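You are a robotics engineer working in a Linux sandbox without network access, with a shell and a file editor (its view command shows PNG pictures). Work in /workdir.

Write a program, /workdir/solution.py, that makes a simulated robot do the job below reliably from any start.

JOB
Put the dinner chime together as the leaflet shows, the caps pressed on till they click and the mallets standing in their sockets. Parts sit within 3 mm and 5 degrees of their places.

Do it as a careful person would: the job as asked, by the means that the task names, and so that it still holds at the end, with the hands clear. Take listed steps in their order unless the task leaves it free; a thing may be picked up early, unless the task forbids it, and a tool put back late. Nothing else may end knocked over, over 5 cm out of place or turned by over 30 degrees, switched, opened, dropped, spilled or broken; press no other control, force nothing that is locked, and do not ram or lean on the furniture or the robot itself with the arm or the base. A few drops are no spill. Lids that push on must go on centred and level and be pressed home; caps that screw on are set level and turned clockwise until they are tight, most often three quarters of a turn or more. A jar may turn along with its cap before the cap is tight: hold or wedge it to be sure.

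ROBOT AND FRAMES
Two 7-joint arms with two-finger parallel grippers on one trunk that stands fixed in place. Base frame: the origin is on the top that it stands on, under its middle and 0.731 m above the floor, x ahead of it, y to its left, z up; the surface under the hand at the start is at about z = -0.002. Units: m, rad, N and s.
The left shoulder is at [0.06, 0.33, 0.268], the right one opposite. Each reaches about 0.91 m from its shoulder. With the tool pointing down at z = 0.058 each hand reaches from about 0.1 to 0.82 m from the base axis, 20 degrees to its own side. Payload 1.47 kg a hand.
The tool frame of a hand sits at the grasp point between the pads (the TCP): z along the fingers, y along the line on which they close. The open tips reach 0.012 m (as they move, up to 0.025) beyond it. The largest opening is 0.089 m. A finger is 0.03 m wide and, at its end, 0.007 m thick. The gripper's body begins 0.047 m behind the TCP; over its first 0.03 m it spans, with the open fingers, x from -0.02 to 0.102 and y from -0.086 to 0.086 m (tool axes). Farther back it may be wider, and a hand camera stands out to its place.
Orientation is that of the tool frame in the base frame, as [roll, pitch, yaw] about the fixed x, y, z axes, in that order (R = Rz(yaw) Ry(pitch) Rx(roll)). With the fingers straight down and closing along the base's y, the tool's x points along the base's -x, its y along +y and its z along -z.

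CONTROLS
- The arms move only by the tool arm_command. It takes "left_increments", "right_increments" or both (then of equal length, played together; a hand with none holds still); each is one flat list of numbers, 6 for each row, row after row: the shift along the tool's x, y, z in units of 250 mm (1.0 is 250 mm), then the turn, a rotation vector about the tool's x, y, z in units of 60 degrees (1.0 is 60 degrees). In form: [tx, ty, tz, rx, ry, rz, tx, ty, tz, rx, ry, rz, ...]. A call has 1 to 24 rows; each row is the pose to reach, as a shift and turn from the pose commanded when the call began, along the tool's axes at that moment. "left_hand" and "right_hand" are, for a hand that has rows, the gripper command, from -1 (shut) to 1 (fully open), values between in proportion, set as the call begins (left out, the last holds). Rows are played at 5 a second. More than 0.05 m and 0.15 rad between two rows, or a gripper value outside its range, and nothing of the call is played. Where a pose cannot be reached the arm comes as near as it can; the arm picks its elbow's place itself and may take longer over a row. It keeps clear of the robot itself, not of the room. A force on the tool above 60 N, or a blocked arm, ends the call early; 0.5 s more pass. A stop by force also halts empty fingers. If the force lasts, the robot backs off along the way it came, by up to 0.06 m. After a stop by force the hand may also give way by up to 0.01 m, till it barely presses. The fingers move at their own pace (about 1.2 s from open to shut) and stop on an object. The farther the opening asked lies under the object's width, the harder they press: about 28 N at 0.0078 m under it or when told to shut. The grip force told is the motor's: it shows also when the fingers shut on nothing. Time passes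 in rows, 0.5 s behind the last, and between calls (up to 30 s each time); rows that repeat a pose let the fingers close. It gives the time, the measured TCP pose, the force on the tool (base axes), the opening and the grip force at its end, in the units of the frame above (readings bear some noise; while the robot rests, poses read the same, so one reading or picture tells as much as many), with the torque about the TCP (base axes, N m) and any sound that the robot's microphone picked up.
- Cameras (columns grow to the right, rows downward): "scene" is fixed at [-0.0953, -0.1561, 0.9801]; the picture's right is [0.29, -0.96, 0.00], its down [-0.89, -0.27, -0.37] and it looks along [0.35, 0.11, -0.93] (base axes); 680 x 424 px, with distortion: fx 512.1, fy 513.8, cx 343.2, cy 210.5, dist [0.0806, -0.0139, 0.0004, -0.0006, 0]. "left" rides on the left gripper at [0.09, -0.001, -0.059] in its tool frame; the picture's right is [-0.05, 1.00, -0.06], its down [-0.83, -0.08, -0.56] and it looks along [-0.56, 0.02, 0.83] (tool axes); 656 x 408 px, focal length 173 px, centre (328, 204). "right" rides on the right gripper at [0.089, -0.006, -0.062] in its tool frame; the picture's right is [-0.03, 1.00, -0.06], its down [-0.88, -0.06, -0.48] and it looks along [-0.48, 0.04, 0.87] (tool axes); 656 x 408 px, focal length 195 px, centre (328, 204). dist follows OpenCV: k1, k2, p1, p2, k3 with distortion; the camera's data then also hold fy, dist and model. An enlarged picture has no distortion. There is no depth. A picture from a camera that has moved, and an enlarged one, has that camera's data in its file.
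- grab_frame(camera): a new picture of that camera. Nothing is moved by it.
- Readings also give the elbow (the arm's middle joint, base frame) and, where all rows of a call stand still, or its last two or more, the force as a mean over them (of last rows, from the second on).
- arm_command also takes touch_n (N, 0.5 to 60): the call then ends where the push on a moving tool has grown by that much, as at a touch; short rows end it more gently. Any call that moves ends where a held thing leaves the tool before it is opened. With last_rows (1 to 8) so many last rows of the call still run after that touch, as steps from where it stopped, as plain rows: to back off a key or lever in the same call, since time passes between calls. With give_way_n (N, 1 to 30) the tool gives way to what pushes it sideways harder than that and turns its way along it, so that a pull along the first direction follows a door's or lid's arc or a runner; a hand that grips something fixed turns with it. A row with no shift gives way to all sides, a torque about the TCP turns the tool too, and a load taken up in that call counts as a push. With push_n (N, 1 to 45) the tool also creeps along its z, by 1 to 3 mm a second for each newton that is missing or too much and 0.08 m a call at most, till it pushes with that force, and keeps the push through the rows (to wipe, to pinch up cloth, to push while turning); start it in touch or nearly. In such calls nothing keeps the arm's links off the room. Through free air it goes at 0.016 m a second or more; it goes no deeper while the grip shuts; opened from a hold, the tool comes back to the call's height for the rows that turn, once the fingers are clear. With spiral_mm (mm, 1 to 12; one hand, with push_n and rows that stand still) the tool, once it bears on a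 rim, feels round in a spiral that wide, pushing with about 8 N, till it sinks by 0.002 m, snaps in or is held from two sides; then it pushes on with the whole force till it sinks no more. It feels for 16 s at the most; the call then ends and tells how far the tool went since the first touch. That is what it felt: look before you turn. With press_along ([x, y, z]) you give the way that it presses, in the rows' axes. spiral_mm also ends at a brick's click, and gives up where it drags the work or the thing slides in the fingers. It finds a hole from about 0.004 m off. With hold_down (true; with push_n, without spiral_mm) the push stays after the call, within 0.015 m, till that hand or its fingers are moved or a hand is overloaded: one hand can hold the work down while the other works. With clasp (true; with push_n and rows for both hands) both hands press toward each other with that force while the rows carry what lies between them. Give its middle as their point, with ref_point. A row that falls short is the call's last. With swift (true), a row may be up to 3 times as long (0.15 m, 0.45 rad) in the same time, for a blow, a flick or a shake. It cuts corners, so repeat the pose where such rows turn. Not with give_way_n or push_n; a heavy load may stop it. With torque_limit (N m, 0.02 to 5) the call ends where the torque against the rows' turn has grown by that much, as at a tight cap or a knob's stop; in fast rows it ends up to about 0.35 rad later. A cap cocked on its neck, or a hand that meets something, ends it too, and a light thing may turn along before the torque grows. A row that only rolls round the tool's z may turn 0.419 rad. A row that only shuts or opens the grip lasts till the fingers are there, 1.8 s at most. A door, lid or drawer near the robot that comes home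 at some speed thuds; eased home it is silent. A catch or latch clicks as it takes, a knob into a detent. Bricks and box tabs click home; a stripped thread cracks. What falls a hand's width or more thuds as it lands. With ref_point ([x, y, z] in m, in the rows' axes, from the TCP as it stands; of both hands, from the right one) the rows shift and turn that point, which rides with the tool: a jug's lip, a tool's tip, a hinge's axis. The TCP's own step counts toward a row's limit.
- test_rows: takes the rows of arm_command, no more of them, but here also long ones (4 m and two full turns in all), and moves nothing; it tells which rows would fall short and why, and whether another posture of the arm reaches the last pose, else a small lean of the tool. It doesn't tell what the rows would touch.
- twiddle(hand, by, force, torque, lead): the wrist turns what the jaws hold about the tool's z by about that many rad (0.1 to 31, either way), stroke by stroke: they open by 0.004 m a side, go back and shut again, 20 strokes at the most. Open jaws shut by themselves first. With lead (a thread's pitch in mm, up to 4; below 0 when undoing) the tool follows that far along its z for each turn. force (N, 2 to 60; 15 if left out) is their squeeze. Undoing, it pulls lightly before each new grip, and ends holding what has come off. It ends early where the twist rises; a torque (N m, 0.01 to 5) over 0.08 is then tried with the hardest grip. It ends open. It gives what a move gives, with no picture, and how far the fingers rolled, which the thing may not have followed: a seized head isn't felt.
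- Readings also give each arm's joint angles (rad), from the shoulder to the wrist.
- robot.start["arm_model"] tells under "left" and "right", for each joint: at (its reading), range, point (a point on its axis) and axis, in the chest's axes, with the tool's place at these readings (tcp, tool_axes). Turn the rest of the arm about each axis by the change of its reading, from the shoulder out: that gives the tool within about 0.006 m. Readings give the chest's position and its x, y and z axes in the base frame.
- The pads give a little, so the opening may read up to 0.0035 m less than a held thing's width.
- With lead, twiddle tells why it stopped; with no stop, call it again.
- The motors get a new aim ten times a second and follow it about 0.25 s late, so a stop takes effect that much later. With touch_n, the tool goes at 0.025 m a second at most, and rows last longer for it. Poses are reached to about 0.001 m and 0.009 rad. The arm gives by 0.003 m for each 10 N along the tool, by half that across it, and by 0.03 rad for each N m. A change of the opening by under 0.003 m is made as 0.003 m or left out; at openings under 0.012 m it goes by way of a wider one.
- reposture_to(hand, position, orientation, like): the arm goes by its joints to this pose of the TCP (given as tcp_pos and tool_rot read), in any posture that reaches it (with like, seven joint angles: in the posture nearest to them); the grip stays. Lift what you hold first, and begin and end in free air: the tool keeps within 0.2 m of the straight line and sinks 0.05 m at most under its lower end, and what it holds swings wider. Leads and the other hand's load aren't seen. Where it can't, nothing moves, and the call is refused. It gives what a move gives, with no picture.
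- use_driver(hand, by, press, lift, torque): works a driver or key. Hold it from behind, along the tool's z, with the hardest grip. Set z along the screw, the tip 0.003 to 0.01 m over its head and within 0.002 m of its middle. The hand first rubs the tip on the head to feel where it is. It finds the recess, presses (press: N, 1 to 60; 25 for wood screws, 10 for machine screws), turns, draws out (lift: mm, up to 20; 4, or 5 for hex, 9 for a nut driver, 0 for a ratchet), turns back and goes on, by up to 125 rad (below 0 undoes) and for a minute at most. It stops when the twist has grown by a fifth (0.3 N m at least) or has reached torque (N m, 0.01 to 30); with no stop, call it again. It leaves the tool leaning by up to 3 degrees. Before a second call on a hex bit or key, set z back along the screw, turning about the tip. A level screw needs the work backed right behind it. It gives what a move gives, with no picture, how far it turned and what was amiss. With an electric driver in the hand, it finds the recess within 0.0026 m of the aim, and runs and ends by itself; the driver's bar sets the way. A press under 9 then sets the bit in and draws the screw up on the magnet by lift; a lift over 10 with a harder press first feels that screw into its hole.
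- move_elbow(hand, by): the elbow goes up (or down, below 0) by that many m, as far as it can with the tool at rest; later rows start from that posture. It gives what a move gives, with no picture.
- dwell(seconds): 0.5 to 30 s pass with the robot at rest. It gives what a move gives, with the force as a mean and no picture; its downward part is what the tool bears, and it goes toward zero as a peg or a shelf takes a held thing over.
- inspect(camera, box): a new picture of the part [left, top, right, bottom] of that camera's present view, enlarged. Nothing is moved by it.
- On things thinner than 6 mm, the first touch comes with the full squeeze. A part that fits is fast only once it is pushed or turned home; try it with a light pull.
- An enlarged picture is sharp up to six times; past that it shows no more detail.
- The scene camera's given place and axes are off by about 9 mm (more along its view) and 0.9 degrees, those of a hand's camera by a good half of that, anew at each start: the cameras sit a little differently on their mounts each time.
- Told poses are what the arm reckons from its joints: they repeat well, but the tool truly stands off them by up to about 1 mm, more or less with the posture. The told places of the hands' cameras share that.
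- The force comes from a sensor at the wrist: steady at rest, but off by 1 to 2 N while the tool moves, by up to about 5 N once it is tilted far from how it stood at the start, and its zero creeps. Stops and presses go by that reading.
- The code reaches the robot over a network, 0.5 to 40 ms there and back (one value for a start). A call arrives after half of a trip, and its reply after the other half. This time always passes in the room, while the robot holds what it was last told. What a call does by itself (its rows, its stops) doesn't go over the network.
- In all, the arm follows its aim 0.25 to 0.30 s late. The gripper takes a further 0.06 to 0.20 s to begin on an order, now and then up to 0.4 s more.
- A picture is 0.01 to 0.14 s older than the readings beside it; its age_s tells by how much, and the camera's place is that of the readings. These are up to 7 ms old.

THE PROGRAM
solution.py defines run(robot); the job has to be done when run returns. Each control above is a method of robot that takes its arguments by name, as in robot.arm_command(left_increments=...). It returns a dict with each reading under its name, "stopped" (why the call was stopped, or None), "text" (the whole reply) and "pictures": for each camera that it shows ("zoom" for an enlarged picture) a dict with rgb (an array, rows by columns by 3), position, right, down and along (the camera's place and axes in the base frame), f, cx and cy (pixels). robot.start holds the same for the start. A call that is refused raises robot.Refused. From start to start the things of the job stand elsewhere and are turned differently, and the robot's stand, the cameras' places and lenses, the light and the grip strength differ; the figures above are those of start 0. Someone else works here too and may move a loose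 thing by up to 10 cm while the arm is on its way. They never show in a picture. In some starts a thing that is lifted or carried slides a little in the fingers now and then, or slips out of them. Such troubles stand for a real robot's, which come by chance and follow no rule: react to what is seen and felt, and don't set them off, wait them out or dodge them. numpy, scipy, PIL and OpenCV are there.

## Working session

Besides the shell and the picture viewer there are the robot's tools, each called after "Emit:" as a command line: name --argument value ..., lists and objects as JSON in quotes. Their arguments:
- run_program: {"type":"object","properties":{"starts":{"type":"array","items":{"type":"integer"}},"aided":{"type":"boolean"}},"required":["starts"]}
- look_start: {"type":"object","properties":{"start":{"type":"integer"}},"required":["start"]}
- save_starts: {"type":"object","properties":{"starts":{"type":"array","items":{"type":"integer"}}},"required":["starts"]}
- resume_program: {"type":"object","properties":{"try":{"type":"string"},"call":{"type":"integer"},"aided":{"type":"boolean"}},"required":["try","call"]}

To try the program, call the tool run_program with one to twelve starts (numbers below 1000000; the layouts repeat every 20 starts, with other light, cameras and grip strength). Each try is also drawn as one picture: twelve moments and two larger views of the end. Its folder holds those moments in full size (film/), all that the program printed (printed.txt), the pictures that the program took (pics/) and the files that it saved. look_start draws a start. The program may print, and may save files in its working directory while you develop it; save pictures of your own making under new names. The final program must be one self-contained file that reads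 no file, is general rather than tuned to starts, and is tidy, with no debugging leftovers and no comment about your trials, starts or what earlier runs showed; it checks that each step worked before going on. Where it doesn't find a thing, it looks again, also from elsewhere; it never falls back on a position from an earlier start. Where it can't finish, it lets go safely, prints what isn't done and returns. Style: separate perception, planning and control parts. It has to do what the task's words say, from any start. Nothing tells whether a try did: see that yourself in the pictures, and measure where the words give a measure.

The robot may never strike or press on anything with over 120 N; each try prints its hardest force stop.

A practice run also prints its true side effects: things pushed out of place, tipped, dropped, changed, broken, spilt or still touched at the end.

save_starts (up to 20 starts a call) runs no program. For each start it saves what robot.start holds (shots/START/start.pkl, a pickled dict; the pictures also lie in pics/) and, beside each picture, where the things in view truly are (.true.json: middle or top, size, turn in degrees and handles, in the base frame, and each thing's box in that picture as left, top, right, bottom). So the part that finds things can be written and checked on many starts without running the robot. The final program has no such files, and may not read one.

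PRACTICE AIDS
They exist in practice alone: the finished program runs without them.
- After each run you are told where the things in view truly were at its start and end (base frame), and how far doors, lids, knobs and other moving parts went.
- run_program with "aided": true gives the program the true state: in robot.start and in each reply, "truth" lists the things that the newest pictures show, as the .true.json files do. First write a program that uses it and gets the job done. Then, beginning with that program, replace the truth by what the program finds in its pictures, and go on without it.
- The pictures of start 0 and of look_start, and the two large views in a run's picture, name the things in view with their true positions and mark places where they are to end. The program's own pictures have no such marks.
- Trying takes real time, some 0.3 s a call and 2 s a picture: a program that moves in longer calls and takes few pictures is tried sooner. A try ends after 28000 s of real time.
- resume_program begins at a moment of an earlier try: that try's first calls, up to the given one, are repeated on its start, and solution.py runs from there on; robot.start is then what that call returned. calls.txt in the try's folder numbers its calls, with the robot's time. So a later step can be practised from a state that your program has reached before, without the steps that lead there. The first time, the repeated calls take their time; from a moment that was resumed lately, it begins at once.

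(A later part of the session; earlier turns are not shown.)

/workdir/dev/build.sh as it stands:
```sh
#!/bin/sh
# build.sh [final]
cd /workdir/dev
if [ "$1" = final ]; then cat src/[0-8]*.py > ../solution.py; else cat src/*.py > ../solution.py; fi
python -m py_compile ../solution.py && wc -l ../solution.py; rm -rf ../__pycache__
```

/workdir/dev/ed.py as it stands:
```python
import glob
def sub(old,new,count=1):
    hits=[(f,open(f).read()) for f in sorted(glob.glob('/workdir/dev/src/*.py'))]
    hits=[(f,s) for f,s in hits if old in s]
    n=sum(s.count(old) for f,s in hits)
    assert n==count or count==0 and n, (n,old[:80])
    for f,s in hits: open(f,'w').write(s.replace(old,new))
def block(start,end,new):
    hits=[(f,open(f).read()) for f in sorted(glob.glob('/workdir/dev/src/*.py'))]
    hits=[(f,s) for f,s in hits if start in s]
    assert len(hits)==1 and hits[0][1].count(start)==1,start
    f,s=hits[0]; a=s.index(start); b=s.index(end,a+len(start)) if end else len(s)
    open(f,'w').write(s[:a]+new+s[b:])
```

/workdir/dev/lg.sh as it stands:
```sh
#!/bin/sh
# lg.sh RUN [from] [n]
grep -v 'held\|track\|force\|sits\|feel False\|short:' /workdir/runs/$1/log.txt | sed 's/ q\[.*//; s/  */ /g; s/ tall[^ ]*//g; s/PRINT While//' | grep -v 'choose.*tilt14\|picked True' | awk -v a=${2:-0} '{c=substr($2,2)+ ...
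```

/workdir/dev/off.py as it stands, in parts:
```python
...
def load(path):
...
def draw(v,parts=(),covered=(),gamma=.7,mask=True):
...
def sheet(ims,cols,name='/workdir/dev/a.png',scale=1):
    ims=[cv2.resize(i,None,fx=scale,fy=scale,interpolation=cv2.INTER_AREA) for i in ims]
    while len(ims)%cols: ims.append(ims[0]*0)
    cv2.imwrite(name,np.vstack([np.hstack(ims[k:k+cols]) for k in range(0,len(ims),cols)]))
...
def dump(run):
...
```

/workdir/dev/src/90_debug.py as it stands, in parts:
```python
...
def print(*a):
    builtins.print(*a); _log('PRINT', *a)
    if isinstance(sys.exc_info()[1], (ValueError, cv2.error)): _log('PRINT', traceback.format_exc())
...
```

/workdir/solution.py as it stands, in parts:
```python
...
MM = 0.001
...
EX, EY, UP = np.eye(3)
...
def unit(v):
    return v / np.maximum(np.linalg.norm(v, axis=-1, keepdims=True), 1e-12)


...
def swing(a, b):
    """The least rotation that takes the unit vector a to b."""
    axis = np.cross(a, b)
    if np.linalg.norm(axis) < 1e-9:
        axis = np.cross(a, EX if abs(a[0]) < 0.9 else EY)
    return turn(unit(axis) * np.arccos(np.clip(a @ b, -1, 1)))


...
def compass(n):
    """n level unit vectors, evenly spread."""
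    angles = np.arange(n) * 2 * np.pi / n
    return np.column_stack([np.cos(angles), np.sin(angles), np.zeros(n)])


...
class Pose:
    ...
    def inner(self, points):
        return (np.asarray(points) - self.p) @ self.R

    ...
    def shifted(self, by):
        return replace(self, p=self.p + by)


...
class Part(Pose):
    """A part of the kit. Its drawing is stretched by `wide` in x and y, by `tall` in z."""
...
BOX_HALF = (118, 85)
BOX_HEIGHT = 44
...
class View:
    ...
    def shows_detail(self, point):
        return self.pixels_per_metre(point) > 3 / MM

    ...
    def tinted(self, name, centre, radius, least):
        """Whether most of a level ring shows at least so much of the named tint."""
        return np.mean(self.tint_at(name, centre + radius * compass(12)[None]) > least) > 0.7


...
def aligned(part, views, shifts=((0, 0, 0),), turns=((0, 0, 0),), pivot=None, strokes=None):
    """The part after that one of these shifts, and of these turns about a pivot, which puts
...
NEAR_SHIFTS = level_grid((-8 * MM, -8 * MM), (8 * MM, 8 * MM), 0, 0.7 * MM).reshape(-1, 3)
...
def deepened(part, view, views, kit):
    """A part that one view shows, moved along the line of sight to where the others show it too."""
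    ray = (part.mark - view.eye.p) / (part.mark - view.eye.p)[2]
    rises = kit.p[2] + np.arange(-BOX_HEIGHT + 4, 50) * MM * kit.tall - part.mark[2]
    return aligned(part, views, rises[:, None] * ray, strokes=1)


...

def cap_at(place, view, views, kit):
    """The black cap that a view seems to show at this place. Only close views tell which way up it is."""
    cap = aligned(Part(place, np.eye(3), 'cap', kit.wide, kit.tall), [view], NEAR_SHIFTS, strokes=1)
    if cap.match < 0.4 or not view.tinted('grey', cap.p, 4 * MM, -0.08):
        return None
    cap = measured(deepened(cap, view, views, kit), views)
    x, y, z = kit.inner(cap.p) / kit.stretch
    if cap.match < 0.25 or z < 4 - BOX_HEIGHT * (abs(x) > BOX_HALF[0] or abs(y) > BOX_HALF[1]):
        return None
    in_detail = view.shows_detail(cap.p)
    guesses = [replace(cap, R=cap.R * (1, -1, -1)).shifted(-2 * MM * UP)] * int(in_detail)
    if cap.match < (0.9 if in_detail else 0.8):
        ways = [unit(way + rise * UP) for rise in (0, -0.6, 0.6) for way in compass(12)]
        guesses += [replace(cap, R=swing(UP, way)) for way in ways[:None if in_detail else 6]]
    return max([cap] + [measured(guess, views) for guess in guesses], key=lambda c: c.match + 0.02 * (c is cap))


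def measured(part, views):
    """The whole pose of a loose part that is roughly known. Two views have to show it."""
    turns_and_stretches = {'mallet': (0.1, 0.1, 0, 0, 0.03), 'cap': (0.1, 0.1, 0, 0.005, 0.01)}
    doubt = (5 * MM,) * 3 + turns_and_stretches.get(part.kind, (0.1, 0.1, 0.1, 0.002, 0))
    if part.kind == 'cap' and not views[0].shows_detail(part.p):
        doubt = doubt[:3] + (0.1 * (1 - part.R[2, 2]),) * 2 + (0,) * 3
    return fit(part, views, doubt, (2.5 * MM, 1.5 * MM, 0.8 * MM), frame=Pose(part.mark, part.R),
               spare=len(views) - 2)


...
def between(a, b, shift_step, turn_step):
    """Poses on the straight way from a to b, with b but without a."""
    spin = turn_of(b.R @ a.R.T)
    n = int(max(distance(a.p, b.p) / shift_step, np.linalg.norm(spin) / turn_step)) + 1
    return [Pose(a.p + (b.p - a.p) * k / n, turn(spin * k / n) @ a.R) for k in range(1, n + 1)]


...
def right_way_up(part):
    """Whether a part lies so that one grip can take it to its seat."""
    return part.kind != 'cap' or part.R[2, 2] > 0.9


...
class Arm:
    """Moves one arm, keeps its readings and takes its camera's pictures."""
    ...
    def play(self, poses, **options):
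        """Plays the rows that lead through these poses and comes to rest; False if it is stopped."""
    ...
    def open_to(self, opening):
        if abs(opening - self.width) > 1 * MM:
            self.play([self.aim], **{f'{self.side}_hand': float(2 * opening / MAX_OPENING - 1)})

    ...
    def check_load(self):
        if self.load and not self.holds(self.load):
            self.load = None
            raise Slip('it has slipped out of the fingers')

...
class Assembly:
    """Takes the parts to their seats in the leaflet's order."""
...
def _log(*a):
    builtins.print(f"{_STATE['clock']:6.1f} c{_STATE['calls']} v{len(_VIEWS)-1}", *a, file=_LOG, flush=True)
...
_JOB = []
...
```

```bash
cd /workdir/dev; python rep.py '036*' 12; grep -n "force" ../runs/036_start151/log.txt | head -5; ./lg.sh 036_start151 110 36 150
```

```text
== 036_start151
c89 v31 survey right cap m0.95 at[277.7 7.3 42.1] err[ -0.3 120.3 35.1] tilt113.8/0
c115 v39 survey left cap m0.88 at[276.2 10.2 41.3] err[ -1.8 123.2 34.3] tilt68.1/0
c332 v83 choose right cost31.3 rank0 [ 276.7 -114.8 34.3] h-120 tilt15 roll0 top125
c379 v90 examine None
c402 v97 hover False cap m0.00 at[ 207. -184.7 13.2] err[-75. -6.7 0.2] tilt0.1/0
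c402 v97 fitting the cap of the blue bar: it is no longer where it was seen.
c409 v100 examine None
c501 v122 choose right cost35.5 rank0 [ 311.9 -277.3 41.3] h-4 tilt37 roll-20 top142
looks per seat [1, 1, 1, 1, 1, 1, 1, 1, 1, 1]
== 036_start153
c86 v30 survey right cap m0.91 at[277.8 -14.8 42.2] err[ 10.8 118.2 38.2] tilt86.2/0
c112 v38 survey left cap m0.83 at[335.7 303.1 12.2] err[ 68.7 436.1 8.2] tilt88.1/0
c112 v38 survey left cap m0.91 at[277.8 -14.8 42.2] err[ 10.8 118.2 38.2] tilt86.2/0
c403 v100 choose right cost61.1 rank1 [177.7 127.2 139. ] h-0 tilt-58 roll0 top172
looks per seat [1, 1, 1, 1, 1, 1, 1, 1, 1, 1]
== 036_start154
c113 v38 survey left cap m0.81 at[462. 333.8 3.1] err[255. 606.8 2.1] tilt81.2/0
c113 v38 survey left cap m0.79 at[405. 342.2 6.1] err[198. 615.2 5.1] tilt84.9/0
looks per seat [1, 1, 1, 1, 1, 1, 1, 1, 1, 1]
== 036_start158
c112 v38 survey left cap m0.82 at[327.7 317.3 7.4] err[ 99.7 511.3 7.4] tilt84.6/0
c112 v38 survey left cap m0.82 at[303.4 320.2 7.3] err[ 75.4 514.2 7.3] tilt86.5/0
c158 v48 fitting the yellow bar: it has slipped out of the fingers.
c212 v62 held green m0.99 at[266.6 -13.7 87.3] err[ 0.6 -0.7 -0.1] tilt0.3/0 dyaw0.5 moved [ 0.8 -0. 3.1] [ 0.1 0.1 -0.1] w33.7/33.4
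c496 v117 UNWOUND right
looks per seat [1, 2, 2, 1, 1, 1, 1, 1, 1, 1]
== 036_start159
c86 v30 survey right cap m0.90 at[180.3 -72.1 41.3] err[-125.7 202.9 36.3] tilt117.5/0
c112 v38 survey left cap m0.90 at[180.3 -72.1 41.3] err[-125.7 202.9 36.3] tilt117.5/0
c235 v68 examine None
c303 v82 fitting the cap of the yellow bar: it has slipped out of the fingers.
c335 v89 SET DOWN
c506 v121 UNWOUND right
looks per seat [1, 1, 1, 1, 1, 2, 1, 1, 2, 1]
== 036_start161
c113 v38 survey left cap m0.89 at[433.1 327.7 18.1] err[155.1 469.7 12.1] tilt88.2/0
c113 v38 survey left cap m0.88 at[330.1 324.1 12.7] err[ 52.1 466.1 6.7] tilt88.7/0
c161 v49 held yellow m1.00 at[294.3 37.7 93.6] err[-0.7 -0.2 0.2] tilt0.3/0 dyaw0.4 moved [0.6 0.7 2.7] [ 0.1 -0.2 0.2] w29.7/29.6
c386 v92 SET DOWN
looks per seat [1, 2, 1, 1, 1, 1, 1, 1, 1, 1]
91: 446.5 c269 v73    force [-1.6 -0.7  8.9] [307.1 -57.4  93.2]
92: 447.6 c270 v73    force [-2.6 -4.2 14.2] [307.2 -57.2  93.1]
93: 448.8 c271 v73    force [-2.7 -3.3 17.6] [307.1 -57.3  93.1]
94: 450.0 c272 v73    force [-4.9 -3.1 21.9] [307.2 -57.4  93. ]
95: 451.2 c273 v73    force [-2.7 -3.5 24.6] [307.  -57.4  93. ]
 c115 v39 survey left cap m0.88 at[276.2 10.2 41.3] err[ -1.8 123.2 34.3] tilt68.1/0
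 c115 v39 survey left red m1.00 at[256.5 330.6 20.8] err[0.5 0.7 0.1] tilt1.7/0 dyaw0.2
 c115 v39 survey left yellow m1.00 at[262.2 286.2 21.1] err[0.2 0.4 0.5] tilt1.8/0 dyaw0.2
 c115 v39 survey left green m1.00 at[252. 386.5 20.8] err[-0. 0.6 0.2] tilt1.4/0 dyaw-0.1
 c115 v39 survey left blue m1.00 at[267.8 242. 21.1] err[0.8 0.1 0.4] tilt0.3/0 dyaw0.3
 c115 v39 survey left cap m0.91 at[ 277.7 -112.8 6.4] err[-0.3 0.2 -0.6] tilt0.0/0
 c116 v39 choose left cost6.1 rank0 [331.5 345.1 150.6] h60 tilt0 roll0 top246
 c125 v42 examine red m0.98 at[256.7 330.4 20.6] err[ 0.7 0.4 -0. ] tilt0.6/0 dyaw0.3
 c125 v42 tight 0.0
 c126 v42 choose left cost17.7 rank0 [261. 331.2 41.3] h-173 tilt-12 roll1 top151
 c131 v43 hover True red m1.00 at[256.3 330.3 20.6] err[ 0.3 0.3 -0. ] tilt0.6/0 dyaw0.2
 c136 v43 choose left cost2.7 rank0 [321.3 -20. 101.9] h69 tilt-12 roll-0 top142
 c143 v45 feel True of-28.0 z72.0 w30.1 F[-1. 0.5 0.3]
 c145 v45 SEATED the red bar
 c153 v48 examine yellow m1.00 at[261.9 286.3 20.7] err[-0.1 0.2 0. ] tilt0.6/0 dyaw0.2
 c153 v48 tight 0.0
 c154 v48 choose left cost18.2 rank0 [266.2 287. 41.3] h-173 tilt-12 roll1 top136
 c159 v49 hover True yellow m1.00 at[262.2 286.4 20.7] err[0.2 0.3 0. ] tilt0.6/0 dyaw0.3
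 c164 v49 choose left cost2.9 rank0 [272.5 -2. 102.6] h69 tilt-12 roll-0 top105
 c170 v51 feel True of-27.8 z72.5 w30.1 F[-0.1 0.5 1.6]
 c172 v51 SEATED the yellow bar
 c173 v51 choose left cost4.8 rank0 [317.8 425.7 150.7] h80 tilt0 roll0 top151
 c180 v54 examine green m0.96 at[251.9 386.6 20.5] err[-0.1 0.5 -0.1] tilt1.6/0 dyaw-0.2
 c180 v54 tight 0.0
 c181 v54 choose left cost11.4 rank0 [255.3 387.9 37.9] h-166 tilt-12 roll2 top151
 c186 v55 hover True green m1.00 at[251.9 386.5 20.5] err[-0.1 0.4 -0.1] tilt1.6/0 dyaw-0.2
 c191 v55 choose left cost5.4 rank0 [223.7 17.3 98.9] h69 tilt-12 roll-0 top101
 c197 v57 feel True of-28.1 z69.0 w30.1 F[-0.7 0.3 0.6]
 c199 v57 SEATED the green bar
 c207 v60 examine blue m0.96 at[267.7 237.8 20.5] err[ 0.7 -0.2 -0.1] tilt0.5/0 dyaw-0.1
 c207 v60 tight 0.0
 c208 v60 choose left cost10.5 rank0 [281.5 239.6 36.5] h-173 tilt0 roll0 top135
 c213 v61 hover True blue m1.00 at[267.9 237.8 20.5] err[ 0.9 -0.2 -0.1] tilt0.5/0 dyaw-0.2
 c218 v61 choose left cost3.5 rank0 [173.9 32.1 98.2] h69 tilt0 roll-0 top100
 c224 v63 feel True of-28.0 z67.7 w30.1 F[-0.4 0.7 0.2]
 c226 v63 SEATED the blue bar
```

```bash
cd /workdir/dev; cat > t58.py <<'E'
import glob,re
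for r in sorted(glob.glob('/workdir/runs/0[123]*_start*/log.txt')):
    L=[re.sub(' +',' ',l).strip() for l in open(r)]
    for i,l in enumerate(L):
        if 'slipped out' in l and not any('HARNESS' in x for x in L[i-4:i]):
            pick=[x for x in L[:i] if 'examine' in x][-1]; ch=[x for x in L[:i] if 'choose' in x][-1]
            nx=[x for x in L[i:] if 'examine' in x and 'None' not in x][:1]
            g=lambda x:[round(float(v)) for v in re.search(r'\[(.*?)\]',x)[1].split()]
            print(r.split('/')[-2],pick.split()[4],g(pick),'->',g(ch),'lay',nx and (g(nx[0]),re.search(r'tilt\S+',nx[0])[0]))
E
python t58.py
```

```text
017_start2 cap [430, -166, 6] -> [274, -42, 233] lay ([198, -88, 0], 'tilt0.0/0')
017_start5 blue [276, 263, 9] -> [265, -128, 91] lay ([272, 255, 9], 'tilt0.3/0')
018_start6 red [304, 176, 14] -> [281, -1, 98] lay ([282, -1, 53], 'tilt1.2/0')
018_start6 red [282, -1, 53] -> [281, -1, 98] lay ([283, -2, 53], 'tilt0.5/0')
020_start1 blue [390, 237, 21] -> [244, 6, 110] lay ([262, 31, 61], 'tilt32.2/32')
020_start8 red [290, 336, 19] -> [290, 336, 38] lay ([289, 336, 20], 'tilt0.1/0')
023_start13 green [366, 220, 19] -> [290, 34, 98] lay ([348, 141, 4], 'tilt1.0/180')
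025_start122 yellow [338, 350, 13] -> [334, 79, 99] lay ([339, 350, 13], 'tilt0.4')
025_start123 red [355, 430, 18] -> [355, 430, 32] lay ([354, 430, 18], 'tilt0.1')
025_start123 yellow [328, 319, 18] -> [328, 319, 36] lay ([327, 318, 18], 'tilt0.7')
025_start123 mallet [262, -202, 14] -> [262, -106, 149] lay ([187, -124, -2], 'tilt87.3')
036_start158 yellow [346, 238, 14] -> [323, 0, 104] lay ([347, 237, 14], 'tilt0.5/0')
036_start159 cap [306, -275, 5] -> [235, -22, 118] lay ([292, -283, 5], 'tilt89.7/90')
```

```bash
cd /workdir/dev; cat > e49.py <<'E'
from ed import *
block('def cap_at(','def measured(','''def cap_at(place, view, views, kit):
    """The black cap that a view seems to show at this place. Only close views tell which way up it is."""
    def sunk(cap):
        x, y, z = kit.inner(cap.p) / kit.stretch
        return z < 4 - BOX_HEIGHT * (abs(x) > BOX_HALF[0] or abs(y) > BOX_HALF[1])

    cap = aligned(Part(place, np.eye(3), 'cap', kit.wide, kit.tall), [view], NEAR_SHIFTS, strokes=1)
    if cap.match < 0.4 or not view.tinted('grey', cap.p, 4 * MM, -0.08):
        return None
    cap = measured(deepened(cap, view, views, kit), views)
    if cap.match < 0.25 or sunk(cap):
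        return None
    in_detail = view.shows_detail(cap.p)
    guesses = [replace(cap, R=cap.R * (1, -1, -1)).shifted(-2 * MM * UP)] * int(in_detail)
    if cap.match < (0.9 if in_detail else 0.8):
        ways = [unit(way + rise * UP) for rise in (0, -0.6, 0.6) for way in compass(12)]
        guesses += [replace(cap, R=swing(UP, way)) for way in ways[:None if in_detail else 6]]
    best = max([cap] + [measured(guess, views) for guess in guesses], key=lambda c: c.match + 0.02 * (c is cap))
    return None if sunk(best) else best


''')
E
python e49.py; cat > harness2.py <<'E'


# ---- practice harness: opens the fingers over the box (never part of the final file) ----
_DROPS = dict(rng=None, left=None)
_DROP_KINDS, _END = KINDS
_move0 = Arm.move
def _move(s, *poses):
    if _DROPS['rng'] is None:
        _DROPS['rng'] = np.random.default_rng(int(s.robot.start['pictures']['left']['rgb'].sum()))
        _DROPS['left'] = list(_DROP_KINDS)
    rng = _DROPS['rng']
    if s.load and len(poses) > 6 and s.load.kind in _DROPS['left'] and right_way_up(_JOB[0].taken_from):
        box = _JOB[0].bench.box
        fine = [(k, p) for k in range(2, len(poses) - 2) for p in between(poses[k], poses[k + 1], 0.005, 0.03)]
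        fine = [(k, p) for k, p in fine if (abs(box.inner(p.p) / box.stretch)[:2] < np.add(BOX_HALF, 25)).all()]
        if fine:
            _DROPS['left'].remove(s.load.kind)
            k, p = fine[int(rng.integers(len(fine)))]
            _log('HARNESS drop', s.load.kind, box.inner(p.p) * 1000)
            s.play(list(poses[:k + 1]) + [p])
            s.open_to(0.035 if s.load.kind == 'mallet' else s.width + 0.007)
            s.play([s.aim.shifted(UP * 0.02)])
            s.open_to(0)
            s.check_load()
            poses = poses[k + 1:]
    return _move0(s, *poses)
Arm.move = _move
_fit0 = Assembly.fit_part
def _fit(s, seat):
    if seat.kind == _END: raise SystemError('end of the practice')
    return _fit0(s, seat)
Assembly.fit_part = _fit
E
cat > buildh2.sh <<'E'
#!/bin/sh
# buildh2.sh "[kinds], 'endkind'": drops over the box
cd /workdir/dev; ./build.sh; sed "s/= KINDS/= $1/" harness2.py >> ../solution.py
E
chmod +x buildh2.sh; ./buildh2.sh "['red','yellow','green','blue']*2, 'cap'"
```

```text
2151 ../solution.py
```

Emit:
run_program --starts '[163,164,166,172]' --aided true

```text
start 163: the program ran to its end; ended at 1506 s after 925 calls; force stops 0; side effects: none; picture: runs/037_start163/film.png
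truly, at the start (base frame, m): chime box middle [0.255, 0.074, 0.031], turned -85.0 degrees; red spot tone bar middle [0.355, 0.43, 0.014], turned -83.0 degrees; yellow spot tone bar middle [0.328, 0.319, 0.014], turned 77.0 degrees; green spot tone bar middle [0.364, 0.25, 0.014], turned 90.0 degrees; blue spot tone bar middle [0.369, 0.375, 0.014], turned -96.0 degrees; chime mallet middle [0.347, -0.205, 0.014], turned -92.0 degrees; chime mallet middle [0.346, -0.239, 0.014], turned -93.0 degrees; bar cap middle [0.385, -0.139, 0.008], turned 97.0 degrees; bar cap middle [0.271, -0.153, 0.008], turned 58.0 degrees; bar cap middle [0.209, -0.136, 0.002], turned -77.0 degrees; bar cap middle [0.44, -0.168, 0.008], turned 103.0 degrees; mallet tray middle [0.354, -0.205, 0.005], turned -92.0 degrees; bar tray middle [0.357, 0.348, 0.002], turned -98.0 degrees; leaflet middle [0.602, 0.081, 0.134], turned -91.0 degrees; yellow t-shirt middle [0.487, -0.472, 0.032], its own corners (two of the hem, then the upper outer ends) [[0.483, -0.389, 0.0], [0.491, -0.465, 0.0], [0.384, -0.522, 0.0], [0.568, -0.415, 0.0]], the middle of its top edge [0.463, -0.559, 0.004], 21% lying open; clothes basket middle [0.477, -0.468, 0.036], turned 180.0 degrees
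truly, at the end (base frame, m): chime box middle [0.255, 0.07, 0.031], turned -86.0 degrees; red spot tone bar middle [0.249, 0.159, 0.051], turned -86.0 degrees; yellow spot tone bar middle [0.253, 0.108, 0.051], turned 94.0 degrees; green spot tone bar middle [0.291, 0.071, 0.056], turned -86.0 degrees; blue spot tone bar middle [0.369, 0.376, 0.014], turned -96.0 degrees; chime mallet middle [0.347, -0.205, 0.014], turned -92.0 degrees; chime mallet middle [0.346, -0.239, 0.014], turned -93.0 degrees; bar cap middle [0.385, -0.139, 0.008], turned 97.0 degrees; bar cap middle [0.271, -0.153, 0.008], turned 58.0 degrees; bar cap middle [0.209, -0.136, 0.002], turned -77.0 degrees; bar cap middle [0.44, -0.168, 0.008], turned 103.0 degrees; bar tray middle [0.357, 0.348, 0.002], turned -98.0 degrees; yellow t-shirt middle [0.487, -0.472, 0.032], its own corners (two of the hem, then the upper outer ends) [[0.483, -0.389, 0.0], [0.491, -0.465, 0.0], [0.384, -0.522, 0.0], [0.568, -0.415, 0.0]], the middle of its top edge [0.463, -0.559, 0.004], 21% lying open; clothes basket middle [0.477, -0.468, 0.036], turned 180.0 degrees; mallet tray middle [0.354, -0.205, 0.005], turned -92.0 degrees
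While fitting the red bar: it has slipped out of the fingers.
While fitting the red bar: the fingers did not get round it.
While fitting the red bar: it has slipped out of the fingers.
While fitting the yellow bar: it has slipped out of the fingers.
While fitting the yellow bar: the fingers did not get round it.
While fitting the yellow bar: it has slipped out of the fingers.
While fitting the green bar: it has slipped out of the fingers.
While fitting the green bar: it is not to be found.
While fitting the green bar: it is not to be found.
While fitting the green bar: it is not to be found.
While fitting the green bar: it is not to be found.
While fitting the green bar: it is not to be found.
While fitting the green bar: it is not to be found.
While fitting the green bar: it is not to be found.
While fitting the green bar: it is not to be found.
Stopping: fitting the green bar has failed 8 times.
Not done: the green bar is not in its place; the blue bar is not in its place; the cap of the red bar is not in its place; the cap of the yellow bar is not in its place; the cap of the green bar is not in its place; the cap of the blue bar is not in its place; the first mallet is not in its place; the second mallet is not in its place.
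clock 1506 calls 925 views 294 cpu 312

start 164: the program ran to its end; ended at 753 s after 456 calls; force stops 0; side effects: none; picture: runs/037_start164/film.png
truly, at the start (base frame, m): chime box middle [0.275, 0.002, 0.03], turned 9.0 degrees; red spot tone bar middle [0.32, 0.243, 0.017], turned 95.0 degrees; yellow spot tone bar middle [0.316, 0.291, 0.017], turned 93.0 degrees; green spot tone bar middle [0.313, 0.343, 0.017], turned 92.0 degrees; blue spot tone bar middle [0.326, 0.198, 0.017], turned -81.0 degrees; chime mallet middle [0.318, -0.256, 0.018], turned -91.0 degrees; chime mallet middle [0.318, -0.307, 0.018], turned -91.0 degrees; bar cap middle [0.203, -0.184, 0.007], turned 39.0 degrees; bar cap middle [0.206, -0.137, 0.007], turned -143.0 degrees; bar cap middle [0.245, -0.227, 0.012], turned -99.0 degrees; bar cap middle [0.405, -0.207, 0.012], turned -10.0 degrees; leaflet middle [0.552, 0.008, 0.114], turned -88.0 degrees; bar tray middle [0.318, 0.267, 0.007], turned -85.0 degrees; mallet tray middle [0.324, -0.257, 0.01], turned -91.0 degrees; yellow t-shirt middle [0.464, -0.457, 0.032], its own corners (two of the hem, then the upper outer ends) [[0.457, -0.384, 0.005], [0.466, -0.451, 0.005], [0.374, -0.505, 0.004], [0.533, -0.404, 0.004]], the middle of its top edge [0.446, -0.535, 0.008], 20% lying open; clothes basket middle [0.455, -0.455, 0.034], turned -178.0 degrees
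truly, at the end (base frame, m): chime box middle [0.275, 0.001, 0.03], turned 9.0 degrees; red spot tone bar middle [0.194, -0.012, 0.046], turned 10.0 degrees; yellow spot tone bar middle [0.241, -0.005, 0.046], turned 9.0 degrees; green spot tone bar middle [0.288, 0.004, 0.046], turned 9.0 degrees; blue spot tone bar middle [0.335, 0.011, 0.046], turned -171.0 degrees; chime mallet middle [0.318, -0.256, 0.018], turned -91.0 degrees; chime mallet middle [0.318, -0.307, 0.018], turned -91.0 degrees; bar cap middle [0.203, -0.184, 0.007], turned 39.0 degrees; bar cap middle [0.206, -0.137, 0.007], turned -143.0 degrees; bar cap middle [0.245, -0.227, 0.012], turned -99.0 degrees; bar cap middle [0.405, -0.207, 0.012], turned -10.0 degrees; leaflet middle [0.552, 0.008, 0.114], turned -88.0 degrees; bar tray middle [0.318, 0.269, 0.007], turned -85.0 degrees; yellow t-shirt middle [0.464, -0.457, 0.032], its own corners (two of the hem, then the upper outer ends) [[0.457, -0.384, 0.005], [0.466, -0.451, 0.005], [0.374, -0.505, 0.004], [0.533, -0.404, 0.004]], the middle of its top edge [0.446, -0.535, 0.008], 20% lying open; clothes basket middle [0.455, -0.455, 0.034], turned -178.0 degrees; mallet tray middle [0.324, -0.257, 0.01], turned -91.0 degrees
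While fitting the red bar: it has slipped out of the fingers.
While fitting the red bar: it has slipped out of the fingers.
While fitting the yellow bar: it has slipped out of the fingers.
While fitting the yellow bar: it has slipped out of the fingers.
While fitting the green bar: it has slipped out of the fingers.
While fitting the green bar: it has slipped out of the fingers.
While fitting the blue bar: it has slipped out of the fingers.
While fitting the blue bar: it has slipped out of the fingers.
CRASH SystemError('end of the practice')
clock 753 calls 456 views 122 cpu 90

start 166: the program ran to its end; ended at 1177 s after 680 calls; force stops 0; side effects: none; picture: runs/037_start166/film.png
truly, at the start (base frame, m): chime box middle [0.274, -0.091, 0.029], turned -95.0 degrees; red spot tone bar middle [0.304, 0.176, 0.01], turned 78.0 degrees; yellow spot tone bar middle [0.317, 0.282, 0.01], turned 80.0 degrees; green spot tone bar middle [0.315, 0.227, 0.01], turned 78.0 degrees; blue spot tone bar middle [0.291, 0.109, 0.01], turned 67.0 degrees; chime mallet middle [0.244, -0.393, 0.011], turned -94.0 degrees; chime mallet middle [0.24, -0.448, 0.011], turned -94.0 degrees; bar cap middle [0.171, -0.329, 0.006], turned -27.0 degrees; bar cap middle [0.216, -0.327, 0.006], turned -79.0 degrees; bar cap middle [0.264, -0.268, 0.0], turned 144.0 degrees; bar cap middle [0.347, -0.352, 0.006], turned -47.0 degrees; leaflet middle [0.541, -0.16, 0.126], turned -93.0 degrees; yellow t-shirt middle [0.381, -0.645, 0.03], its own corners (two of the hem, then the upper outer ends) [[0.382, -0.562, -0.003], [0.385, -0.639, -0.003], [0.273, -0.69, -0.003], [0.466, -0.594, -0.003]], the middle of its top edge [0.351, -0.732, 0.001], 20%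 lying open; clothes basket middle [0.371, -0.642, 0.034], turned 176.0 degrees; bar tray middle [0.309, 0.202, -0.001], turned -102.0 degrees
truly, at the end (base frame, m): chime box middle [0.274, -0.091, 0.029], turned -95.0 degrees; red spot tone bar middle [0.286, 0.018, 0.053], turned -137.0 degrees; yellow spot tone bar middle [0.317, 0.282, 0.01], turned 80.0 degrees; green spot tone bar middle [0.315, 0.227, 0.01], turned 78.0 degrees; blue spot tone bar middle [0.291, 0.109, 0.01], turned 67.0 degrees; chime mallet middle [0.244, -0.393, 0.011], turned -94.0 degrees; chime mallet middle [0.24, -0.448, 0.011], turned -94.0 degrees; bar cap middle [0.171, -0.329, 0.006], turned -27.0 degrees; bar cap middle [0.216, -0.327, 0.006], turned -79.0 degrees; bar cap middle [0.264, -0.268, 0.0], turned 144.0 degrees; bar cap middle [0.347, -0.352, 0.006], turned -47.0 degrees; mallet tray middle [0.251, -0.394, 0.002], turned -94.0 degrees; bar tray middle [0.309, 0.202, -0.001], turned -102.0 degrees; yellow t-shirt middle [0.381, -0.645, 0.03], its own corners (two of the hem, then the upper outer ends) [[0.382, -0.562, -0.003], [0.385, -0.639, -0.003], [0.273, -0.69, -0.003], [0.466, -0.594, -0.003]], the middle of its top edge [0.351, -0.732, 0.001], 20% lying open; clothes basket middle [0.371, -0.642, 0.034], turned 176.0 degrees; leaflet middle [0.541, -0.16, 0.126], turned -93.0 degrees
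While fitting the red bar: it has slipped out of the fingers.
While fitting the red bar: it is not to be found.
While fitting the red bar: it is not to be found.
While fitting the red bar: it is not to be found.
While fitting the red bar: it is not to be found.
While fitting the red bar: it is not to be found.
While fitting the red bar: it is not to be found.
While fitting the red bar: it is not to be found.
While fitting the red bar: it is not to be found.
Stopping: fitting the red bar has failed 8 times.
Not done: the red bar is not in its place; the yellow bar is not in its place; the green bar is not in its place; the blue bar is not in its place; the cap of the red bar is not in its place; the cap of the yellow bar is not in its place; the cap of the green bar is not in its place; the cap of the blue bar is not in its place; the first mallet is not in its place; the second mallet is not in its place.
clock 1177 calls 680 views 238 cpu 310

start 172: the program ran to its end; ended at 754 s after 459 calls; force stops 0; side effects: none; picture: runs/037_start172/film.png
truly, at the start (base frame, m): chime box middle [0.258, 0.053, 0.03], turned -22.0 degrees; red spot tone bar middle [0.36, 0.303, 0.014], turned 77.0 degrees; yellow spot tone bar middle [0.366, 0.418, 0.014], turned 83.0 degrees; green spot tone bar middle [0.347, 0.253, 0.014], turned 79.0 degrees; blue spot tone bar middle [0.366, 0.352, 0.014], turned 82.0 degrees; chime mallet middle [0.344, -0.212, 0.015], turned -90.0 degrees; chime mallet middle [0.344, -0.267, 0.015], turned -90.0 degrees; bar cap middle [0.214, -0.108, 0.003], turned 0.0 degrees; bar cap middle [0.254, -0.186, 0.009], turned -142.0 degrees; bar cap middle [0.384, -0.158, 0.009], turned -111.0 degrees; bar cap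 middle [0.422, -0.139, 0.009], turned 59.0 degrees; mallet tray middle [0.351, -0.213, 0.006], turned -90.0 degrees; leaflet middle [0.591, 0.035, 0.112], turned -88.0 degrees; bar tray middle [0.355, 0.33, 0.003], turned -96.0 degrees; yellow t-shirt middle [0.485, -0.424, 0.029], its own corners (two of the hem, then the upper outer ends) [[0.479, -0.349, 0.001], [0.488, -0.418, 0.001], [0.393, -0.473, 0.0], [0.557, -0.371, 0.0]], the middle of its top edge [0.466, -0.504, 0.004], 20% lying open; clothes basket middle [0.476, -0.422, 0.034], turned -179.0 degrees
truly, at the end (base frame, m): chime box middle [0.258, 0.053, 0.03], turned -22.0 degrees; red spot tone bar middle [0.176, 0.086, 0.048], turned -22.0 degrees; yellow spot tone bar middle [0.224, 0.066, 0.048], turned -22.0 degrees; green spot tone bar middle [0.272, 0.048, 0.048], turned -22.0 degrees; blue spot tone bar middle [0.319, 0.028, 0.048], turned -22.0 degrees; chime mallet middle [0.344, -0.212, 0.015], turned -90.0 degrees; chime mallet middle [0.344, -0.267, 0.015], turned -90.0 degrees; bar cap middle [0.214, -0.108, 0.003], turned 0.0 degrees; bar cap middle [0.254, -0.186, 0.009], turned -142.0 degrees; bar cap middle [0.384, -0.158, 0.009], turned -111.0 degrees; bar cap middle [0.422, -0.139, 0.009], turned 59.0 degrees; leaflet middle [0.591, 0.035, 0.112], turned -88.0 degrees; yellow t-shirt middle [0.485, -0.424, 0.029], its own corners (two of the hem, then the upper outer ends) [[0.479, -0.349, 0.001], [0.488, -0.418, 0.001], [0.393, -0.473, 0.0], [0.557, -0.371, 0.0]], the middle of its top edge [0.466, -0.504, 0.004], 20% lying open; bar tray middle [0.355, 0.329, 0.003], turned -96.0 degrees; clothes basket middle [0.476, -0.422, 0.034], turned -179.0 degrees; mallet tray middle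 [0.351, -0.213, 0.006], turned -90.0 degrees
While fitting the red bar: it has slipped out of the fingers.
While fitting the red bar: it has slipped out of the fingers.
While fitting the yellow bar: it has slipped out of the fingers.
While fitting the yellow bar: it has slipped out of the fingers.
While fitting the green bar: it has slipped out of the fingers.
While fitting the green bar: it has slipped out of the fingers.
While fitting the blue bar: it has slipped out of the fingers.
While fitting the blue bar: it has slipped out of the fingers.
CRASH SystemError('end of the practice')
clock 754 calls 459 views 122 cpu 107
```

```bash
cd /workdir/dev; for s in 163 164 166 172; do echo == $s; grep -h "HARNESS\|examine\|NUDGED\|did not get\|tight [1-9]" ../runs/037_start$s/log.txt | sed 's/  */ /g; s/at\[[^]]*\]//; s/dyaw.*//' | cut -d' ' -f3- | cut -c1-70 | paste -sd'|' | cut -c1-1500; done; cat > t53.py <<'E'
from off import *
import re
ims=[]
for run,col in (('037_start163','green'),('037_start166','red')):
    d,cams,V=dump(run)
    k=[int(re.search(r' v(\d+)',l)[1]) for l in open(f'/workdir/runs/{run}/log.txt') if 'HARNESS' in l][-1]
    print(k,[t for t in V[k+2].truth if t['name'].startswith(col+' spot')])
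    ims+=[draw(V[k+1],mask=False),draw(V[k+3],mask=False)]
sheet(ims,2)
E
python t53.py
```

```text
== 163
c126 v41 examine red m0.97  err[-1. 0.1 -0.2] tilt0.2/0 |c137 v42 HARNESS drop red [-101.4 19. 63.7]|c157 v48 examine red m0.99  err[-1.2 0.5 0.4] tilt15.7/16 |c157 v48 tight 116.0|c166 v49 PRINT While fitting the red bar: the fingers did not get roun|c173 v52 examine red m1.00  err[-0.9 0.3 1. ] tilt15.1/15 |c173 v52 tight 126.3|c187 v52 NUDGED|c195 v55 examine red m1.00  err[-0.4 0.1 0.1] tilt16.0/16 |c195 v55 tight 126.3|c206 v56 HARNESS drop red [-110. 103.4 72.6]|c225 v62 examine red m1.00  err[-0.2 0.1 1.1] tilt18.0/17 |c225 v62 tight 2.0|c254 v70 examine yellow m0.96  err[-0.6 -0.2 0.3] tilt0.6/0 |c265 v71 HARNESS drop yellow [-58.6 20.3 67. ]|c285 v77 examine yellow m0.93  err[-0.9 0.2 0.4] tilt14.5/13 |c285 v77 tight 142.1|c292 v78 PRINT While fitting the yellow bar: the fingers did not get r|c299 v81 examine yellow m0.96  err[-0.9 0.2 0.4] tilt14.4/13 |c299 v81 tight 142.0|c307 v81 NUDGED|c314 v84 examine yellow m0.95  err[-0.7 -0.1 0.3] tilt14.5/13 |c325 v85 HARNESS drop yellow [-37.3 64.8 68.2]|c344 v91 examine yellow m0.98  err[-1. -0.4 0.3] tilt0.3/0 |c368 v97 examine green m0.95  err[-0.6 -0.1 0.2] tilt0.6/0 |c379 v98 HARNESS drop green [-18.6 36.1 67.9]
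== 164
c121 v41 examine red m1.00  err[ 0.3 -0.2 -0.5] tilt0.0/0 |c131 v42 HARNESS drop red [-82.3 0.2 62.5]|c153 v48 examine red m0.93  err[-0.4 -0.4 0.4] tilt0.4/0 |c164 v49 HARNESS drop red [-82.3 -0.1 59.4]|c182 v55 examine red m0.95  err[-0.1 -0. 0.5] tilt0.4/0 |c210 v61 examine yellow m0.99  err[-0.1 -0.2 -0.6] tilt0.4/0 |c221 v62 HARNESS drop yellow [12.3 45.3 62.9]|c240 v68 examine yellow m0.99  err[ 0.3 -0.1 0.1] tilt0.5/0 |c240 v68 tight 5.6|c250 v69 HARNESS drop yellow [10.1 75.7 64.7]|c268 v75 examine yellow m0.99  err[-0.3 0.1 0.5] tilt0.5/180 |c268 v75 tight 1.0|c294 v81 examine green m0.98  err[ 0.4 -0.4 -0.8] tilt1.4/0 |c304 v82 HARNESS drop green [76.4 87.3 62.6]|c322 v88 examine green m0.93  err[-0.1 -0.1 0.2] tilt0.6/0 |c322 v88 tight 6.0|c333 v89 HARNESS drop green [59.5 65.6 65.2]|c352 v95 examine green m0.99  err[ 0.1 -0.7 -0.5] tilt18.1/18 |c376 v101 examine blue m1.00  err[ 0.4 -0. -0.4] tilt0.6/0 |c386 v102 HARNESS drop blue [82.1 77.7 62.2]|c404 v108 examine blue m0.99  err[0.4 0.1 0.2] tilt0.5/0 |c404 v108 tight 13.0|c414 v109 HARNESS drop blue [69.6 29.9 64.7]|c432 v115 examine blue m1.00  err[ 0.2 -0. 0.1] tilt5.6/175 
== 166
c120 v41 examine red m1.00  err[-0. 0.2 -0.6] tilt0.6/0 |c130 v42 HARNESS drop red [-103.2 4.2 67.8]
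== 172
c122 v41 examine red m1.00  err[ 1.3 -0.2 -1.1] tilt0.3/0 |c132 v42 HARNESS drop red [-12.9 107.1 65.7]|c152 v48 examine red m0.97  err[ 1. 0.4 -1. ] tilt7.6/7 |c152 v48 tight 1.0|c163 v49 HARNESS drop red [-24.2 82.1 71.9]|c182 v55 examine red m0.98  err[ 1.1 -0.4 -1.2] tilt7.5/7 |c208 v61 examine yellow m0.96  err[ 0.7 -0.1 -1.3] tilt0.3/0 |c219 v62 HARNESS drop yellow [-6.8 49.5 65.6]|c237 v68 examine yellow m1.00  err[ 0.7 -0.6 -0.7] tilt14.0/14 |c247 v69 HARNESS drop yellow [-10.2 -8.9 67.9]|c266 v75 examine yellow m1.00  err[ 0.3 -0.1 -0.6] tilt7.4/7 |c290 v81 examine green m0.97  err[ 0.6 0.6 -1.1] tilt0.4/0 |c301 v82 HARNESS drop green [ 31.5 103.1 65.4]|c319 v88 examine green m0.93  err[ 1. -0.1 -0.5] tilt0.6/0 |c319 v88 tight 4.0|c330 v89 HARNESS drop green [ 30. 100.1 65.8]|c350 v95 examine green m0.94  err[ 0.7 0.1 -0.8] tilt0.6/0 |c350 v95 tight 4.0|c377 v101 examine blue m0.92  err[ 0.5 -0.4 -1.4] tilt0.4/0 |c388 v102 HARNESS drop blue [ 75.3 107.2 65.5]|c406 v108 examine blue m1.00  err[ 0.9 0.4 -0.2] tilt0.6/0 |c406 v108 tight 2.0|c416 v109 HARNESS drop blue [71.9 52.2 65.8]|c434 v115 examine blue m1.00  err[ 0.2 -0. 0. ] tilt24.3/25 
98 [{'name': 'green spot tone bar', 'centre': [0.291, 0.071, 0.056], 'size': [0.029, 0.147, 0.008], 'yaw': -86.0, 'tilt': 117, 'foot_top_z': [0.041, 0.071]}]
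42 [{'name': 'red spot tone bar', 'centre': [0.286, 0.018, 0.053], 'size': [0.03, 0.189, 0.009], 'yaw': -137.0, 'tilt': 90, 'foot_top_z': [0.038, 0.068]}]
```

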